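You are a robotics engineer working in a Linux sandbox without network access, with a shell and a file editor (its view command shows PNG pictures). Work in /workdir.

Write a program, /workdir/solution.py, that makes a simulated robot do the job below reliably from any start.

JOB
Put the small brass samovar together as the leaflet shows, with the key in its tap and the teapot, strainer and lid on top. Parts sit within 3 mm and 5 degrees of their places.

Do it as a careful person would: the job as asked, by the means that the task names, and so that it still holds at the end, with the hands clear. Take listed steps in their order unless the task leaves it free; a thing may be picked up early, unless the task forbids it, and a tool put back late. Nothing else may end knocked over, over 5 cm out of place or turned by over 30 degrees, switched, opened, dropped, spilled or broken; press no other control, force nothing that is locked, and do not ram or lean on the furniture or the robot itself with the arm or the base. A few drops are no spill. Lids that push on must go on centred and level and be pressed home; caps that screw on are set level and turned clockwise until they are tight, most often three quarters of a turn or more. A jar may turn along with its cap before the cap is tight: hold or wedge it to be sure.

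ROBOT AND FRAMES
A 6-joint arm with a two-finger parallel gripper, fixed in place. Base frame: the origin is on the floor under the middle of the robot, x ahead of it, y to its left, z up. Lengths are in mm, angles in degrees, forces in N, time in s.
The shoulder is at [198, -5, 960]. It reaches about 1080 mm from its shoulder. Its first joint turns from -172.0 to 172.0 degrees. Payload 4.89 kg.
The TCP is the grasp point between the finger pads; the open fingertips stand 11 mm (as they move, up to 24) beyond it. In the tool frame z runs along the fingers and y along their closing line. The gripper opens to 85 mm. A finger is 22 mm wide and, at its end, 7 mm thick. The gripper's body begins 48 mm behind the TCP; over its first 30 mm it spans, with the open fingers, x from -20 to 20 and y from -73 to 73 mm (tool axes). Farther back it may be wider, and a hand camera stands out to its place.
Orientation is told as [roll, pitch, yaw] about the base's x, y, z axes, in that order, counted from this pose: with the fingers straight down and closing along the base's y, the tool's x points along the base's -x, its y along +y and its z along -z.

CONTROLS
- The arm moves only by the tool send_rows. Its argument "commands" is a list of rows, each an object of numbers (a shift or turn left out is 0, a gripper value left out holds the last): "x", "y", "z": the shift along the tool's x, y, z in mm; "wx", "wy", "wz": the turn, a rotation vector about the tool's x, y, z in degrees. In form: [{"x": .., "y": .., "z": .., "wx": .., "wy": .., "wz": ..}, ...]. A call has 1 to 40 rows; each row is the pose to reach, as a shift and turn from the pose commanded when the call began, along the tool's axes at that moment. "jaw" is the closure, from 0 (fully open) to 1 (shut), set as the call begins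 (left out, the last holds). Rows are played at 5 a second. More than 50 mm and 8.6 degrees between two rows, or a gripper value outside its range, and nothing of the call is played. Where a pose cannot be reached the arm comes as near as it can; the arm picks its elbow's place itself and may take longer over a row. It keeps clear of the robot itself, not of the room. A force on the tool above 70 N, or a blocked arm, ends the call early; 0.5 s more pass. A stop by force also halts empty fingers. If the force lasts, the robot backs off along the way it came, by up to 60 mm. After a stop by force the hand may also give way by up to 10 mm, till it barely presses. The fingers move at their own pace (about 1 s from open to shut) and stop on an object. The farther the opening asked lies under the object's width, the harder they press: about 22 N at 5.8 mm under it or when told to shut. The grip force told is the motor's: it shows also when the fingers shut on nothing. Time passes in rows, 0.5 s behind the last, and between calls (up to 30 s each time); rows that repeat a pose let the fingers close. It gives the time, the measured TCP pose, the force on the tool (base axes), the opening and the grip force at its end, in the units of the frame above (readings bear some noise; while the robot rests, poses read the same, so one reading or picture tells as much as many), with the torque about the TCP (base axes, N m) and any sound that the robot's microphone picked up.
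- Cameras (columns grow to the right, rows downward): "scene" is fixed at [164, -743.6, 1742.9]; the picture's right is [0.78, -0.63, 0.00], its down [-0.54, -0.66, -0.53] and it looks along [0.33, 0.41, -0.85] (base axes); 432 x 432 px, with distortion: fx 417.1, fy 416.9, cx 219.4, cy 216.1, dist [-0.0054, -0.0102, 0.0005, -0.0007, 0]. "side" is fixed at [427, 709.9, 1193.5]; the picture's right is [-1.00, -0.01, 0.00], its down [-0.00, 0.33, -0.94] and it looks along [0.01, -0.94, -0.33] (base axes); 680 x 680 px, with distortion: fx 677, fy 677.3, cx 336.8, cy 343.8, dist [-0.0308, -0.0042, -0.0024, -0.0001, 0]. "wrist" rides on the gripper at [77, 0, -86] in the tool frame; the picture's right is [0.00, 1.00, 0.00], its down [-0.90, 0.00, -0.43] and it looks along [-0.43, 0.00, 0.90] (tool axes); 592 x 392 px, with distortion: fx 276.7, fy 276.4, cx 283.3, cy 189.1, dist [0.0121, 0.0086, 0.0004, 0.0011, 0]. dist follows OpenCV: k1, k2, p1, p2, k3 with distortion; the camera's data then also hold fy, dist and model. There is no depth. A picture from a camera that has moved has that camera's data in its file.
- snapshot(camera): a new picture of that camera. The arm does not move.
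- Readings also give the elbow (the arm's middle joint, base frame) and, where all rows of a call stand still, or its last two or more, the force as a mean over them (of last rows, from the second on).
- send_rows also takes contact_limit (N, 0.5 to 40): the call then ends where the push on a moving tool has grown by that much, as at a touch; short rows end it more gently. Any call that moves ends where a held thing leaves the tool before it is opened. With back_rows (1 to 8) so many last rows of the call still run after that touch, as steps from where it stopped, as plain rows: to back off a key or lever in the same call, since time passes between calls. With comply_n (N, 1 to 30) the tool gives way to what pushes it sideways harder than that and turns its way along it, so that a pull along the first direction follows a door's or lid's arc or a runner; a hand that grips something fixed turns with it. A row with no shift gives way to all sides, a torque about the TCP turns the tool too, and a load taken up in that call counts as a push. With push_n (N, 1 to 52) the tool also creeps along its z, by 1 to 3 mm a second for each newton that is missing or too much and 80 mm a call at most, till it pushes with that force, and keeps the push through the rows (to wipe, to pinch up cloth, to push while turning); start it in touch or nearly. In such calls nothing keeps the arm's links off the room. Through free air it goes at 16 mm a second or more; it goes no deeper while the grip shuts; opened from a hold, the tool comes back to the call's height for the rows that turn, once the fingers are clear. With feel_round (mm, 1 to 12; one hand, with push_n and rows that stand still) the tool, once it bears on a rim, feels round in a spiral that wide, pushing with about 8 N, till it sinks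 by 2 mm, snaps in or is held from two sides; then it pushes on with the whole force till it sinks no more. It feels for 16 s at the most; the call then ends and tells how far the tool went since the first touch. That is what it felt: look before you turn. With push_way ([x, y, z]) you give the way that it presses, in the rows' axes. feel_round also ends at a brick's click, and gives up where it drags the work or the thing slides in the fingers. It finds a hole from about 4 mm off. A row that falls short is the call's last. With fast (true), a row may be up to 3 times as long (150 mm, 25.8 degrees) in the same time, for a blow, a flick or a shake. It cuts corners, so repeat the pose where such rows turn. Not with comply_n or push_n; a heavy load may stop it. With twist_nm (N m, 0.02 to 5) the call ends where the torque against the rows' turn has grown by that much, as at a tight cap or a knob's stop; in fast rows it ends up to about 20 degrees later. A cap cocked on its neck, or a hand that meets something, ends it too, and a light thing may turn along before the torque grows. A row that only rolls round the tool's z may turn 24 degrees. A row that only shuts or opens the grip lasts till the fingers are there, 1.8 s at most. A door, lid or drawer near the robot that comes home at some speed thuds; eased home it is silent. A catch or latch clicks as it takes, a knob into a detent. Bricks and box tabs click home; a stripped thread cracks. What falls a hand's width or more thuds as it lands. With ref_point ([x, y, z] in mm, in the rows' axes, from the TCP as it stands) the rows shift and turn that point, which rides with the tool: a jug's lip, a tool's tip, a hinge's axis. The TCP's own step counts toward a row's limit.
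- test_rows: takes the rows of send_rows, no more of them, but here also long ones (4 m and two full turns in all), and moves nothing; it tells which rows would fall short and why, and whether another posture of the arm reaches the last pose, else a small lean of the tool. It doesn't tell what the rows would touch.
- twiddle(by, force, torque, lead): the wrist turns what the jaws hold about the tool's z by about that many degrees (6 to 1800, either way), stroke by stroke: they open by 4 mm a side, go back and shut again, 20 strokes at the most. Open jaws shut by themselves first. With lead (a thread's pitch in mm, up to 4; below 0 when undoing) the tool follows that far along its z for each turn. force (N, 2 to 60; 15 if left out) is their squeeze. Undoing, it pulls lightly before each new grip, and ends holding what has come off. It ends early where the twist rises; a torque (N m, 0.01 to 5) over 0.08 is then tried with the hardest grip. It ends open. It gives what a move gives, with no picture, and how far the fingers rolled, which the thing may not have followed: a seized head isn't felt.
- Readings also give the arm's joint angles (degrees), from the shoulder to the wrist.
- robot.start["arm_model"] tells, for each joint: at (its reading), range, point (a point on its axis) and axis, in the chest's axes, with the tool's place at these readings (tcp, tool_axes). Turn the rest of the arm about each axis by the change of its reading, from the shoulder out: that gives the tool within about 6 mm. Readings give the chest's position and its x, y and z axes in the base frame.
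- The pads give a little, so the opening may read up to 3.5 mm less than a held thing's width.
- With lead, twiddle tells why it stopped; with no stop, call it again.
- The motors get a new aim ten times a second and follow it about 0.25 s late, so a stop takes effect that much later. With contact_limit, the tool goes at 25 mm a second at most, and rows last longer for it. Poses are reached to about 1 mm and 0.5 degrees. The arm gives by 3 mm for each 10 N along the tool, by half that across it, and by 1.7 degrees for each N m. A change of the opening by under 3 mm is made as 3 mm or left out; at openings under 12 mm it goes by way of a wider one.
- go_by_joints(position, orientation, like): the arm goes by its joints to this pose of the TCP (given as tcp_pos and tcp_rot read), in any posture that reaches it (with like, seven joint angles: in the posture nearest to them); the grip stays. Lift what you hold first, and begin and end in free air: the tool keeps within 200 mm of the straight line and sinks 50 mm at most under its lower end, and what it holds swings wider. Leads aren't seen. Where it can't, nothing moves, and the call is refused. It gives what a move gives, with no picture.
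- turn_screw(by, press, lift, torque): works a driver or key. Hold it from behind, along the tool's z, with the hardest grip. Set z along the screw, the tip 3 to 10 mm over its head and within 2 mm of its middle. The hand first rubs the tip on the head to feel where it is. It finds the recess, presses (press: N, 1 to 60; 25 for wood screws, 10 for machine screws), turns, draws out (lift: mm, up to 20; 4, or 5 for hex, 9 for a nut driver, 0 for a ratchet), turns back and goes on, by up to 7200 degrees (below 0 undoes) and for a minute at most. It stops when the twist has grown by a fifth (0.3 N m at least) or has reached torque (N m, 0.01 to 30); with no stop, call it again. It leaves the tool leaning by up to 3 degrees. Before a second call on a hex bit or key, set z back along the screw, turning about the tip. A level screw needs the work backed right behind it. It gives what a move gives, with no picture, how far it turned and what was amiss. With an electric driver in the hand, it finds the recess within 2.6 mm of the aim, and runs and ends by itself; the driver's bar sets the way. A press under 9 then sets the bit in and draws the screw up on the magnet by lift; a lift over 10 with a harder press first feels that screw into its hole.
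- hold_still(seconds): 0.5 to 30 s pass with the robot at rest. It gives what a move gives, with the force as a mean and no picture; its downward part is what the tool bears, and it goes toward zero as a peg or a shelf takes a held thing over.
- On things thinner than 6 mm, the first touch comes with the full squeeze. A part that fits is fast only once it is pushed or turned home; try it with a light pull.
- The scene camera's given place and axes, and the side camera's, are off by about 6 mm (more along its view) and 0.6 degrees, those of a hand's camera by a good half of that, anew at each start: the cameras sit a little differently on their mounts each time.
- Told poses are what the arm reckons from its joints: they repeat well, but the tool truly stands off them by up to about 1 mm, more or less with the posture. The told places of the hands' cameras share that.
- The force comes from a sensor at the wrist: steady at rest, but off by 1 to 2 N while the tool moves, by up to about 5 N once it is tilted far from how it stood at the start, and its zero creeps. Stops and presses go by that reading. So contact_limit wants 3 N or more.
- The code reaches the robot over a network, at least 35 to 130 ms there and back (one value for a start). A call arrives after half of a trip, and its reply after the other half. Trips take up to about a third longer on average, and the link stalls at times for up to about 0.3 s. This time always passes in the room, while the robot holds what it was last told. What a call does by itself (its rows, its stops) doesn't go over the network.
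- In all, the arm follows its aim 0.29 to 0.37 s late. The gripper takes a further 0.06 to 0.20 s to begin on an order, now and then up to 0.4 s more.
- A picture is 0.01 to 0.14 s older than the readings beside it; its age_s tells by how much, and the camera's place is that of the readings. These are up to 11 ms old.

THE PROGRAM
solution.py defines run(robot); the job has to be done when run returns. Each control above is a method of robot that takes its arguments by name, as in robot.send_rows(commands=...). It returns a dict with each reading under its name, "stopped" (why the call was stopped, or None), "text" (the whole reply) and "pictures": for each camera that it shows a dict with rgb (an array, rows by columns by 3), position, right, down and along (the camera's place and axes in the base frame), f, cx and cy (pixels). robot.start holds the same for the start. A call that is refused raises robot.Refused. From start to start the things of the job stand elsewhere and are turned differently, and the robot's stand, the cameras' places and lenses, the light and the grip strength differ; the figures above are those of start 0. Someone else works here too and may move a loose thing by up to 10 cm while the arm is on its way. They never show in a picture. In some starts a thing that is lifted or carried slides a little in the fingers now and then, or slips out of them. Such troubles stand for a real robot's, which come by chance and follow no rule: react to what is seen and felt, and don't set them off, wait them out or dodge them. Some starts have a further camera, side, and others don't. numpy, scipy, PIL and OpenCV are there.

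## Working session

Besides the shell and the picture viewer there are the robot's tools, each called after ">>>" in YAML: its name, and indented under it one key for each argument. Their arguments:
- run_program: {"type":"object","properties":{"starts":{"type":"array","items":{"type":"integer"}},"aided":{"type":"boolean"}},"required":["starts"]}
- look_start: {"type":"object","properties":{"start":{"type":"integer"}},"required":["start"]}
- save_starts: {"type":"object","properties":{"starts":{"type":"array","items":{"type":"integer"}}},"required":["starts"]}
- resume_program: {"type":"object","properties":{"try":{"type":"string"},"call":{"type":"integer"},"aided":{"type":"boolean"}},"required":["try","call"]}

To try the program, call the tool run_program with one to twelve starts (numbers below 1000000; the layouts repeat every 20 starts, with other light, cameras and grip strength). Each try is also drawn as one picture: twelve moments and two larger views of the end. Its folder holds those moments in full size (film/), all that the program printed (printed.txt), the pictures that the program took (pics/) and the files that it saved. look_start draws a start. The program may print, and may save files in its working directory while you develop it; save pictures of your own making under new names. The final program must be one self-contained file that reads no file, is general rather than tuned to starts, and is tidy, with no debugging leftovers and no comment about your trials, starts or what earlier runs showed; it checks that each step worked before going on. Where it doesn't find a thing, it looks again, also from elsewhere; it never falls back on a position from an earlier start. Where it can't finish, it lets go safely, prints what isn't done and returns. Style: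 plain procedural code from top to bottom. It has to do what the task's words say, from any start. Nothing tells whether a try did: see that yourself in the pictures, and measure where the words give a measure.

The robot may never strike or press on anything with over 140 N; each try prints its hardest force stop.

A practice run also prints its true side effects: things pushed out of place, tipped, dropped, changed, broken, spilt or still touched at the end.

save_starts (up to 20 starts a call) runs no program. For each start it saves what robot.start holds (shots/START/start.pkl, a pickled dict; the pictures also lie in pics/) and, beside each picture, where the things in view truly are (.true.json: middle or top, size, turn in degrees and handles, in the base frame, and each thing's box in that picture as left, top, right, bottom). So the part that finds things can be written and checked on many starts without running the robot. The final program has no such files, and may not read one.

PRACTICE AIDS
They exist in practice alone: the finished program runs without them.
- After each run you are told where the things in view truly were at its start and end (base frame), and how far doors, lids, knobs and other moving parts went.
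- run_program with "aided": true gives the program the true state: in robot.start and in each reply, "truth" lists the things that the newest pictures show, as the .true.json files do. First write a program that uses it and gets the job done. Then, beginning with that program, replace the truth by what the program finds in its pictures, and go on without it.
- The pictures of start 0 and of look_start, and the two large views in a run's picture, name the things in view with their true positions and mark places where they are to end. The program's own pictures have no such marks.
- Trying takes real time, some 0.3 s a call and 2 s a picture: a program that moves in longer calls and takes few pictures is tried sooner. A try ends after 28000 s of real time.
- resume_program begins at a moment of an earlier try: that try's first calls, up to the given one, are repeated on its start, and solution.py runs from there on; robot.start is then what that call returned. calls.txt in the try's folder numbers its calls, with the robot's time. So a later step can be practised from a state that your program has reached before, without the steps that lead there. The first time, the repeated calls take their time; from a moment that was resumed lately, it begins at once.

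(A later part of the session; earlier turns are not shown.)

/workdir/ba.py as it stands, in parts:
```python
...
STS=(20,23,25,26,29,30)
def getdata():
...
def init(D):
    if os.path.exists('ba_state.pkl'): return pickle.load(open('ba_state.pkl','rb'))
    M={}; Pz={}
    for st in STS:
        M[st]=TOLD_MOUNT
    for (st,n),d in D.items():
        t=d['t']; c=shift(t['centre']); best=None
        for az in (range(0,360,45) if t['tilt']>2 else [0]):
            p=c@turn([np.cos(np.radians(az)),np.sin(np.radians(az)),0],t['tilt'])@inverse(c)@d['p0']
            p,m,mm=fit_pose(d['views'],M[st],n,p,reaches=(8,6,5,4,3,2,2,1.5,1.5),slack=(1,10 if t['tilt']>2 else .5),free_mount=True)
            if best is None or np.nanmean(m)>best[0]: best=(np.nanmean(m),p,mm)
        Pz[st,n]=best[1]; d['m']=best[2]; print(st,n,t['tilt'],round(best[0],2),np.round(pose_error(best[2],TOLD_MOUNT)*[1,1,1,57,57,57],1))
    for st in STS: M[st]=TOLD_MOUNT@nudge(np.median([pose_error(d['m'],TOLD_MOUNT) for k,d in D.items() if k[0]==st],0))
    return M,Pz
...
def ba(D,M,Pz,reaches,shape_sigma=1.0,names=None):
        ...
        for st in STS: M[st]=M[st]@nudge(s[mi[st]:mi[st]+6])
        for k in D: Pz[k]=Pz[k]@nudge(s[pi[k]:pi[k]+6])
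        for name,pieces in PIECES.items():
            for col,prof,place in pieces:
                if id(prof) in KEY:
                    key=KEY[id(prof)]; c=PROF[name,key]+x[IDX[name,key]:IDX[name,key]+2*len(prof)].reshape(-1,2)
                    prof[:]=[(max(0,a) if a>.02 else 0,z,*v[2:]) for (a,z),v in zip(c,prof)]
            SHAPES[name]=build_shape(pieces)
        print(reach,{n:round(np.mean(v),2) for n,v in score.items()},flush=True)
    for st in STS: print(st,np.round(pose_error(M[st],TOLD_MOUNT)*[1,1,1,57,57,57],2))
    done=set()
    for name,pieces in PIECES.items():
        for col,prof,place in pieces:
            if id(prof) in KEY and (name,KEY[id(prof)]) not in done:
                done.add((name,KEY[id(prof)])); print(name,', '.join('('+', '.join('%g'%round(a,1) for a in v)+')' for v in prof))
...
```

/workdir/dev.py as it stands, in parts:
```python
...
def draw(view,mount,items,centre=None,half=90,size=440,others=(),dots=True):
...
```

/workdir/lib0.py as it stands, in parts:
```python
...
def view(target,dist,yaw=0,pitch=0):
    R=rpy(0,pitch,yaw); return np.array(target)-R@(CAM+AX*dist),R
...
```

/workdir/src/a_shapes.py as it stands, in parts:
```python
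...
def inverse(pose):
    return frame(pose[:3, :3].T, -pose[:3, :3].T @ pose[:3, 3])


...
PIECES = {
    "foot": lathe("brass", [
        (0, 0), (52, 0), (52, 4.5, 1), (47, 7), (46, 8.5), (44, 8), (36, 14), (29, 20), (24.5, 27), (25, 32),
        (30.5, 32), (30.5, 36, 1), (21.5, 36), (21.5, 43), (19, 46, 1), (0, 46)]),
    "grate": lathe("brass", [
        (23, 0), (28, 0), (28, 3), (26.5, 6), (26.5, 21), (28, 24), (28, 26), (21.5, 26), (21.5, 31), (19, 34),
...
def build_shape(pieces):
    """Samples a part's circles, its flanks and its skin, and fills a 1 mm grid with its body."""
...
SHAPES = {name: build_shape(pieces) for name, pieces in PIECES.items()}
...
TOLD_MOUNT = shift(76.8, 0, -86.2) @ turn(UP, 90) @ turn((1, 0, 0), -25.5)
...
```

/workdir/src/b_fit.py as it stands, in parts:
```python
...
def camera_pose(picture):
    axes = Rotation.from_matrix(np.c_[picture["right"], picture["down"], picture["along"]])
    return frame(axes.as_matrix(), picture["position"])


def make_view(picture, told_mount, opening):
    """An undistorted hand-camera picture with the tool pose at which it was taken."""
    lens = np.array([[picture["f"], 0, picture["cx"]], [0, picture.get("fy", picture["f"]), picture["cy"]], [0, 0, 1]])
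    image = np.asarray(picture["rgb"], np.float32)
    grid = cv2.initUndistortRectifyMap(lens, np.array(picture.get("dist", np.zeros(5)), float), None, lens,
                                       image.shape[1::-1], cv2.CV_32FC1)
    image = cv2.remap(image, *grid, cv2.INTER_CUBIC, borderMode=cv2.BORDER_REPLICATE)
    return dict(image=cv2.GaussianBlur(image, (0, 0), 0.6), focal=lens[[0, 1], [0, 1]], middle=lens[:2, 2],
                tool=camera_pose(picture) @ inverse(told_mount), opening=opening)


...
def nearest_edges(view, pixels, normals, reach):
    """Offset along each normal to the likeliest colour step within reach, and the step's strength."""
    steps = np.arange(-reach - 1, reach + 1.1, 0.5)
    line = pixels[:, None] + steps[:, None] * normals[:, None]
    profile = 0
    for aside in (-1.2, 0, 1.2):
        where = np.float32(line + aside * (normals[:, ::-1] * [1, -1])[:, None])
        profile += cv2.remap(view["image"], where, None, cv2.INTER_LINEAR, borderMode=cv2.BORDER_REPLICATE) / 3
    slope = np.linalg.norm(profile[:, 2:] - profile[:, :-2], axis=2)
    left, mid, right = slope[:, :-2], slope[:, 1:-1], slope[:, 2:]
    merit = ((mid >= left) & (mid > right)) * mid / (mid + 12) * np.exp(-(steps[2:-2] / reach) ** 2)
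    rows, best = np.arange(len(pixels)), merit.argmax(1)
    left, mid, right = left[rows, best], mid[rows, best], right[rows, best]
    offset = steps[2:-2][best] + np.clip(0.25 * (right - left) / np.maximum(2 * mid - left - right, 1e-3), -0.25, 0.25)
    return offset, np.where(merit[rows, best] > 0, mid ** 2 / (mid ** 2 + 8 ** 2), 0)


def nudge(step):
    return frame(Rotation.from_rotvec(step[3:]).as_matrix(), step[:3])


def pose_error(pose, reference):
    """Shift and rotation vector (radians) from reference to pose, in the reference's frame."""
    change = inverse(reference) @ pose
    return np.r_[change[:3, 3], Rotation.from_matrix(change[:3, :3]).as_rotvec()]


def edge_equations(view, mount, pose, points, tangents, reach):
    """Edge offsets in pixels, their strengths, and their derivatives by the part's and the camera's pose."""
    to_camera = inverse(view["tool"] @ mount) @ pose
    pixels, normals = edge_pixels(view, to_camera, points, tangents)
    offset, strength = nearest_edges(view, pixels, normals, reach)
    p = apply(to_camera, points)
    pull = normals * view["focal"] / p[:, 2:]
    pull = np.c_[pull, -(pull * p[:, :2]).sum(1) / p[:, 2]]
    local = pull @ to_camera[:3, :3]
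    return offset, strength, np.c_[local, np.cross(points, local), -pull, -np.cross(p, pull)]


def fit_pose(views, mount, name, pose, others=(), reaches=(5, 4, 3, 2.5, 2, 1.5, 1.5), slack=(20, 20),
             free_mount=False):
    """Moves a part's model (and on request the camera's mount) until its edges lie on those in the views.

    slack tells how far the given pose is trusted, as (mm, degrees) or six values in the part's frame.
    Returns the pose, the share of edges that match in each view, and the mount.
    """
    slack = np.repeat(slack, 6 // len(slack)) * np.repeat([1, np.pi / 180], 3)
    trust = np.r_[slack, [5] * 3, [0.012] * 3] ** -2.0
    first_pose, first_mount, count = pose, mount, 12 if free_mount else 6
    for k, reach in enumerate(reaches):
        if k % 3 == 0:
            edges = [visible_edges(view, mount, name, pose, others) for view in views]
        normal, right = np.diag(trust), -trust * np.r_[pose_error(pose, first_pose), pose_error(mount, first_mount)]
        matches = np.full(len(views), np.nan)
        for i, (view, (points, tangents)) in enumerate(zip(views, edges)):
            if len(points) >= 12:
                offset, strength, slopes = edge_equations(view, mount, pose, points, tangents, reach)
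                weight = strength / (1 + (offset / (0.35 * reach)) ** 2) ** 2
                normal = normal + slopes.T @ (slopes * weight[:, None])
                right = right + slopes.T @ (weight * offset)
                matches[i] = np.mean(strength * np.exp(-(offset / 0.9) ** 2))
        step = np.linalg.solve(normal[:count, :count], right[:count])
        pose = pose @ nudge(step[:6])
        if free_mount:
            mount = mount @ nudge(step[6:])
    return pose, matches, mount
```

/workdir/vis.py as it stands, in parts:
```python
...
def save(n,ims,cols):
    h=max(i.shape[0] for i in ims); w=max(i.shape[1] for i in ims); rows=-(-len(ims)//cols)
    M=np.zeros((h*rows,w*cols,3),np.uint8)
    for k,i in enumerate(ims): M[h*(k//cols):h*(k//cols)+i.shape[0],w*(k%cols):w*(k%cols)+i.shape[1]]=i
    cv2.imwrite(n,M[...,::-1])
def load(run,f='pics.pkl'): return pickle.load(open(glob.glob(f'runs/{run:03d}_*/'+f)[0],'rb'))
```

```bash
cd /workdir; cat > t5.py <<'E'
from ba import *
D=getdata(); M,Pz=init(D)
PIECES.update(pickle.load(open('ba_pieces.pkl','rb')))
for n in PIECES: SHAPES[n]=build_shape(PIECES[n])
for st in STS:
    P=pickle.load(open(f'runs/009_start{st}/pics.pkl','rb')); p=P[10]
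    print(st,{k:p[k] for k in p if k not in('rgb','T','position','right','down','along')})
    for n in ('foot','boiler lid','strainer','teapot lid'):
        o=[]
        for v in D[st,n]['views']:
            p,m,_=fit_pose([v],M[st],n,Pz[st,n],reaches=(5,4,3,2,2,1.5,1.5),slack=(5,.01))
            e=(v['tool'][:3,:3].T@(p-Pz[st,n])[:3,3]); e=M[st][:3,:3].T@e
            o.append(f'{np.round(e,1)} {m[0]:.2f}')
        print('  ',n,*o)
E
python3 t5.py
```

```text
20 {'f': 276.7, 'cx': 283.3, 'cy': 189.1, 'fy': 276.4, 'dist': array([0.0121, 0.0086, 0.0004, 0.0011, 0.    ]), 'model': 'radial', 'age_s': 0.053, 'w': 85.3, 'k': 'close', 'name': 'boiler'}
   foot [-0.   0.5 -0.3] 0.24 [0.3 0.4 0.3] 0.26 [0.6 0.8 0.3] 0.27 [0.6 0.8 0.2] 0.28 [ 0.1  0.7 -0.4] 0.25
   boiler lid [ 0.9  0.5 -1.5] 0.21 [ 1.2  1.5 -2.2] 0.32 [ 1.7  1.3 -1.3] 0.65 [0.1 0.1 0.2] 0.23
   strainer [ 0.   0.1 -1.3] 0.20 [ 0.1  0.5 -0.1] 0.21 [0.1 0.1 0.1] 0.20
   teapot lid [0.2 0.  1. ] 0.22 [ 1.8  0.7 -0.7] 0.51 [ 0.5  0.4 -1.8] 0.28 [1.2 0.6 0.7] 0.46
23 {'f': 276.7, 'cx': 283.3, 'cy': 189.1, 'fy': 276.4, 'dist': array([0.0121, 0.0086, 0.0004, 0.0011, 0.    ]), 'model': 'radial', 'age_s': 0.046, 'w': 85.3, 'k': 'close', 'name': 'boiler'}
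   foot [-0.  -0.1  0.1] 0.75 [-0.1  0.  -0. ] 0.83 [0.  0.1 0.2] 0.79 [-0.1  0.  -0.4] 0.85 [0.1 0.  0.3] 0.73
   boiler lid [-0.   0.1 -0.2] 0.67 [-0.1 -0.   0.1] 0.73 [-0.1  0.  -0.1] 0.71 [ 0.2 -0.1 -0.1] 0.73
   strainer [ 0.  -0.  -0.1] 0.91 [ 0.1 -0.  -0. ] 0.88 [0. 0. 0.] 0.89
   teapot lid [-0.   0.  -0.1] 0.89 [ 0.1  0.  -0.4] 0.91 [-0.2 -0.1 -0.1] 0.90 [0.1 0.1 1.3] 0.81
25 {'f': 276.7, 'cx': 283.3, 'cy': 189.1, 'fy': 276.4, 'dist': array([0.0121, 0.0086, 0.0004, 0.0011, 0.    ]), 'model': 'radial', 'age_s': 0.048, 'w': 85.1, 'k': 'close', 'name': 'boiler'}
   foot [0.3 0.7 3. ] 0.68 [-0.3  1.6  3.3] 0.69 [-0.6  1.4  2.8] 0.69 [-0.2  1.2  2.6] 0.69 [ 0.3  0.6 -0.1] 0.39
   boiler lid [0.3 0.7 2.8] 0.63 [0.2 1.5 3.1] 0.57 [-0.4  1.3  2.9] 0.66 [0.2 0.9 0.4] 0.39
   strainer [0.  1.3 2.8] 0.85 [0.1 1.7 2.8] 0.68 [-0.6  1.9  2.9] 0.78
   teapot lid [0.  0.5 0.3] 0.28 [-0.   0.4  1.1] 0.24 [0.5 0.9 1.8] 0.79 [0.5 0.1 0.9] 0.28
26 {'f': 276.7, 'cx': 283.3, 'cy': 189.1, 'fy': 276.4, 'dist': array([0.0121, 0.0086, 0.0004, 0.0011, 0.    ]), 'model': 'radial', 'age_s': 0.036, 'w': 85.2, 'k': 'close', 'name': 'boiler'}
   foot [ 0.1 -0.1  1. ] 0.31 [0.5 0.  2.1] 0.30 [0.5 0.1 1.9] 0.26 [-0.1  0.   0.1] 0.29
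   boiler lid [0.2 0.1 0.5] 0.23 [0.3 0.3 0.8] 0.25 [ 0.  -0.   0.6] 0.22 [0.2 0.2 1.3] 0.20
   strainer [ 0.  -0.1  2.1] 0.23 [ 0.4 -0.1  0.5] 0.27 [ 0.  -0.2  0.8] 0.24
   teapot lid [0.1 0.3 0.9] 0.24 [ 0.  -0.1  1.6] 0.25 [0.1 0.4 1.7] 0.24 [0.4 1.  0.8] 0.38
29 {'f': 276.7, 'cx': 283.3, 'cy': 189.1, 'fy': 276.4, 'dist': array([0.0121, 0.0086, 0.0004, 0.0011, 0.    ]), 'model': 'radial', 'age_s': 0.122, 'w': 85.3, 'k': 'close', 'name': 'boiler'}
   foot [ 0.1 -0.2 -0. ] 0.71 [-0. -0. -0.] 0.75 [-0.  -0.1  0.2] 0.76 [ 0.1 -0.1 -0.4] 0.76 [0.  0.1 0.6] 0.67
   boiler lid [-0.1  0.1 -0.2] 0.71 [-0.1  0.  -0. ] 0.73 [0.1 0.1 0.1] 0.73 [ 0.2 -0.   0.7] 0.62
   strainer [ 0.1  0.  -0.3] 0.80 [ 0.  -0.   0.2] 0.71 [ 0.1  0.  -0.4] 0.88
   teapot lid [-0.5  0.2 -0.7] 0.86 [ 0.2  0.  -0.6] 0.88 [-0.2  0.1 -0.6] 0.89 [0.2 0.3 0.6] 0.86
30 {'f': 276.7, 'cx': 283.3, 'cy': 189.1, 'fy': 276.4, 'dist': array([0.0121, 0.0086, 0.0004, 0.0011, 0.    ]), 'model': 'radial', 'age_s': 0.093, 'w': 85.3, 'k': 'close', 'name': 'boiler'}
   foot [-0.2  0.1  0.3] 0.78 [ 0.2 -0.1  0. ] 0.81 [ 0.1 -0.1 -0. ] 0.79 [ 0.   0.5 -0.1] 0.80 [-0.1  0.  -0.5] 0.75
   boiler lid [-0.  -0.1  0.2] 0.73 [-0.1  0.  -0. ] 0.74 [-0.1  0.1  0. ] 0.75 [-0.1 -0.2 -0.1] 0.67
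   strainer [0.1 0.1 0.5] 0.93 [ 0.  -0.2  0.7] 0.93 [-0.1  0.   0.2] 0.90
   teapot lid [0.1 0.2 0.7] 0.91 [-0.1 -0.3  1.3] 0.90 [-0.2 -0.2  0.7] 0.92 [-0.1 -0.6  1.6] 0.86
```

```bash
cd /workdir; cat > t6.py <<'E'
from ba import *
D=getdata(); M,Pz=init(D)
PIECES.update(pickle.load(open('ba_pieces.pkl','rb')))
for n in PIECES: SHAPES[n]=build_shape(PIECES[n])
o=[]
for st in (20,26,23):
    for n,h in (('strainer',65),('foot',100),('teapot lid',60)):
        o.append(draw(D[st,n]['views'][1],M[st],[(n,Pz[st,n])],half=h,size=420))
save('v/a.png',o,3)
E
python3 t6.py
```

```text
(no output)
```

View /workdir/v/a.png

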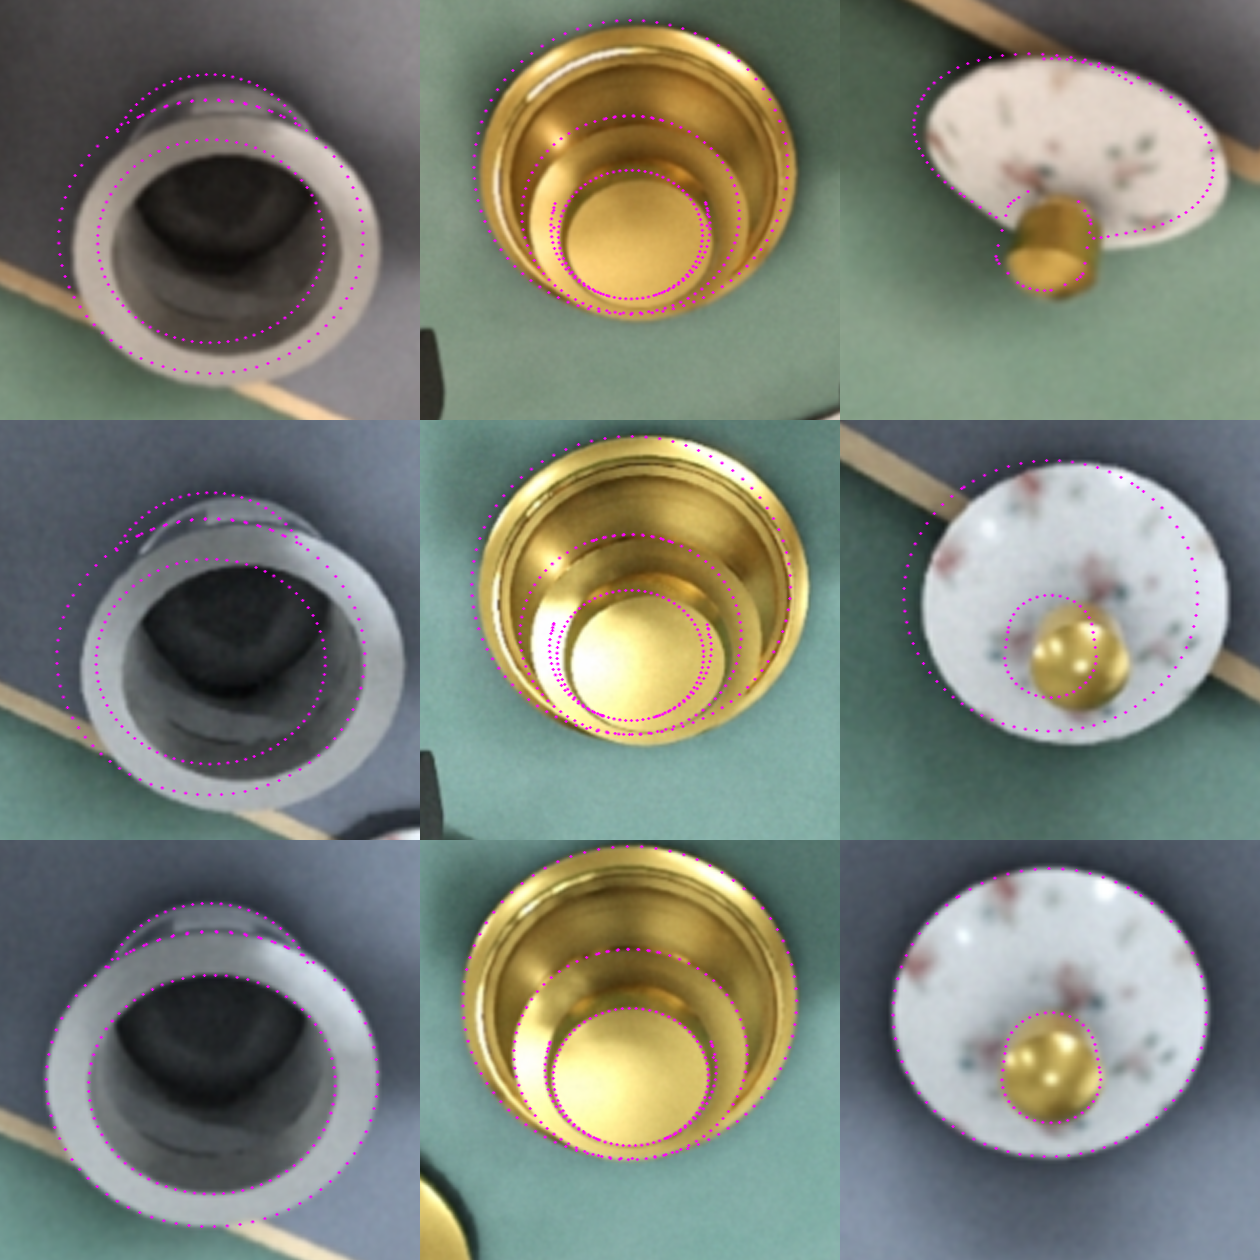

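```bash
cd /workdir; python3 - <<'E'
s=open('src/b_fit.py').read()
s=s.replace('''    return dict(image=cv2.GaussianBlur(image, (0, 0), 0.6), focal=lens[[0, 1], [0, 1]], middle=lens[:2, 2],
                tool=camera_pose(picture) @ inverse(told_mount), opening=opening)
''','''    image = cv2.GaussianBlur(image, (0, 0), 0.6)
    dy, dx = np.gradient(image, axis=(0, 1))
    xx, yy, xy = (dx * dx).sum(2), (dy * dy).sum(2), (dx * dy).sum(2)
    edges = np.dstack([xx - yy, 2 * xy]) / (xx + yy + 9 ** 2)[..., None]  # edge directions as doubled angles
    return dict(image=image, edges=edges, focal=lens[[0, 1], [0, 1]], middle=lens[:2, 2],
                tool=camera_pose(picture) @ inverse(told_mount), opening=opening)


def sample(image, pixels):
    return cv2.remap(image, np.float32(pixels), None, cv2.INTER_LINEAR)
''')
s=s.replace('''def nudge(step):''','''def edge_scores(view, pixels, normals, shifts):
    """How well an outline lies on the picture's edges under each of the shifts."""
    doubled = np.c_[normals[:, 0] ** 2 - normals[:, 1] ** 2, 2 * normals[:, 0] * normals[:, 1]]
    found = sample(view["edges"], np.float32(shifts)[:, None] + np.float32(pixels))
    return found.reshape(len(shifts), -1) @ np.float32(doubled).ravel() / len(pixels)


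def common_shift(view, pixels, normals, reach):
    """Like nearest_edges, but the whole outline moves as one."""
    shifts = np.mgrid[-reach:reach + 1, -reach:reach + 1].reshape(2, -1).T
    scores = edge_scores(view, pixels, normals, shifts)
    best = (scores - 0.1 * ((shifts / reach) ** 2).sum(1) * scores.max()).argmax()
    return normals @ shifts[best], np.full(len(pixels), max(scores[best], 0) ** 2)


def nudge(step):''')
s=s.replace("offset, strength = nearest_edges(view, pixels, normals, reach)","offset, strength = (common_shift if reach > 6 else nearest_edges)(view, pixels, normals, reach)")
s=s.replace("weight = strength / (1 + (offset / (0.35 * reach)) ** 2) ** 2","weight = strength if reach > 6 else strength / (1 + (offset / (0.35 * reach)) ** 2) ** 2")
s=s.replace("merit = ((mid >= left) & (mid > right)) * mid / (mid + 12) * np.exp","merit = ((mid >= left) & (mid > right)) * mid / (mid + 25) * np.exp")
open('src/b_fit.py','w').write(s)
s=open('ba.py').read()
s=s.replace("reaches=(8,6,5,4,3,2,2,1.5,1.5)","reaches=(18,10,7,5,4,3,2,2,1.5,1.5)").replace("; print(st,n,t['tilt'],round(best[0],2),np.round(pose_error(best[2],TOLD_MOUNT)*[1,1,1,57,57,57],1))","").replace("round(np.mean(v),2)","round(float(np.mean(v)),2)")
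open('ba.py','w').write(s)
E
rm ba_state.pkl; export OMP_NUM_THREADS=1 OPENBLAS_NUM_THREADS=1; time timeout 550 python3 ba.py "(5,4,4,3,3,3,2.5,2.5,2,2,2,1.5,1.5)" 1.0 | tail -n 24
```

```text
2 {'boiler': 0.69, 'crown': 0.7, 'key': 0.54, 'foot': 0.71, 'grate': 0.58, 'boiler lid': 0.7, 'teapot': 0.7, 'strainer': 0.87, 'teapot lid': 0.8}
1.5 {'boiler': 0.69, 'crown': 0.71, 'key': 0.55, 'foot': 0.71, 'grate': 0.58, 'boiler lid': 0.7, 'teapot': 0.7, 'strainer': 0.87, 'teapot lid': 0.8}
1.5 {'boiler': 0.69, 'crown': 0.7, 'key': 0.54, 'foot': 0.71, 'grate': 0.59, 'boiler lid': 0.7, 'teapot': 0.69, 'strainer': 0.87, 'teapot lid': 0.79}
20 [-3.05 -3.54 -1.82 -0.17 -0.02  0.04]
23 [-1.29 -0.82  8.26  0.31  0.39 -0.01]
25 [-0.08 -4.3  -5.98 -0.26  0.14  0.2 ]
26 [-5.49 -1.45  4.53  0.17  0.19  0.22]
29 [1.93 0.53 2.39 0.23 0.18 0.12]
30 [ 1.22  0.65 -0.84 -0.57  0.04  0.05]
foot (0, 0), (51.2, 0), (52.2, 5.8, 1), (47.6, 7.7), (46.5, 9), (44, 8), (36, 14), (29, 20), (24.5, 27), (25, 32), (29.9, 31.1), (31.2, 36, 1), (22.3, 36.3), (22.2, 41.5), (19.6, 46, 1), (0, 46)
grate (23.2, 0), (28.5, 0), (28.6, 3), (26.7, 6), (28.2, 20.8), (28.6, 24), (28.6, 26.1), (22.2, 26.1), (22.2, 29.2), (18.1, 34), (17.9, 34, 1), (17.8, 23.6), (23, 24)
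boiler (23, 0), (28.5, 0), (28.5, 5), (27, 8), (40, 17), (49, 28), (54.8, 39.4), (50.8, 43.1), (53.7, 91), (54, 94.1), (54.7, 102), (54.9, 105), (51.1, 104.7, 1), (52, 40), (18.1, 40), (17.1, 140), (15.1, 140, 1), (16, 10), (23, 10)
boiler (0, 17), (6.2, 17.7), (7.3, 25.1), (8.5, 39), (9.1, 41.2, 1), (5.1, 41.2, 1), (5, 25), (0, 25)
boiler (0, -18.8), (4.7, -17.8), (6.7, -10), (6.8, 10), (4.7, 18), (0, 18.7)
key (0, 0), (3.2, 0), (3.7, 3), (4, 17), (6.7, 17.3), (7.5, 19.7), (4, 22.6), (3.1, 27), (0, 27)
key (4.2, -2), (6.7, -2), (6.7, 1.9), (4.3, 1.3)
boiler lid (47.7, -0), (49.7, 0), (51, 6), (55.7, 6.3), (56.4, 9.8), (42.7, 16.4), (25.9, 25.3), (24.2, 26.9, 1), (18.6, 27, 1), (19.1, 20.1), (48, 6.1)
boiler lid (0, 20), (4.1, 20.3), (7.5, 26.6), (6.2, 32.8), (4.8, 37.8), (0, 38)
crown (19.1, 0), (23.5, 0), (23.6, 2.9), (22.3, 6), (22, 17), (27.4, 25), (29.5, 33.7), (30.2, 36, 1), (27.1, 36, 1), (25.4, 27.1), (19.4, 25.6), (19.1, 4)
teapot (0, 0), (24.2, 0), (24.5, 9), (33.4, 14.8), (38.8, 23.6), (40.7, 31.8), (39.1, 41.4), (32.5, 51.4), (23.9, 56.1), (24.3, 64, 1), (21.2, 64, 1), (20.3, 55), (35, 35), (22, 12), (0, 12)
strainer (0, 0), (16.7, 0), (19.6, 3.5), (20, 34), (23.8, 34.9), (24.7, 36, 1), (18.4, 36, 1), (18, 3), (0, 2)
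teapot lid (0, -0), (15.1, 0), (16, 7), (24.7, 7.1), (25.2, 8.8), (17.4, 14.5), (6.1, 17.2), (0, 17)
teapot lid (0, 17), (4, 17), (6.8, 20.7), (7.1, 29), (3.8, 31.9), (0, 32)
holder (0, 0), (13, 0), (13, 22, 1), (4.7, 22, 1), (4.7, 4), (0, 4)
real	0m31.426s
user	0m30.862s
sys	0m1.959s
```

```bash
cd /workdir; cat > t7.py <<'E'
from ba import *
D=getdata(); M,Pz=init(D)
PIECES.update(pickle.load(open('ba_pieces.pkl','rb')))
for n in PIECES: SHAPES[n]=build_shape(PIECES[n])
o=[]
for n,h in (('grate',65),('key',42),('boiler',135),('teapot',115),('boiler lid',110)):
    for st,i in ((23,0),(26,1),(30,-1),(20,-1)):
        o.append(draw(D[st,n]['views'][i],M[st],[(n,Pz[st,n])],half=h,size=380))
save('v/a.png',o,4)
E
python3 t7.py
```

```text
(no output)
```

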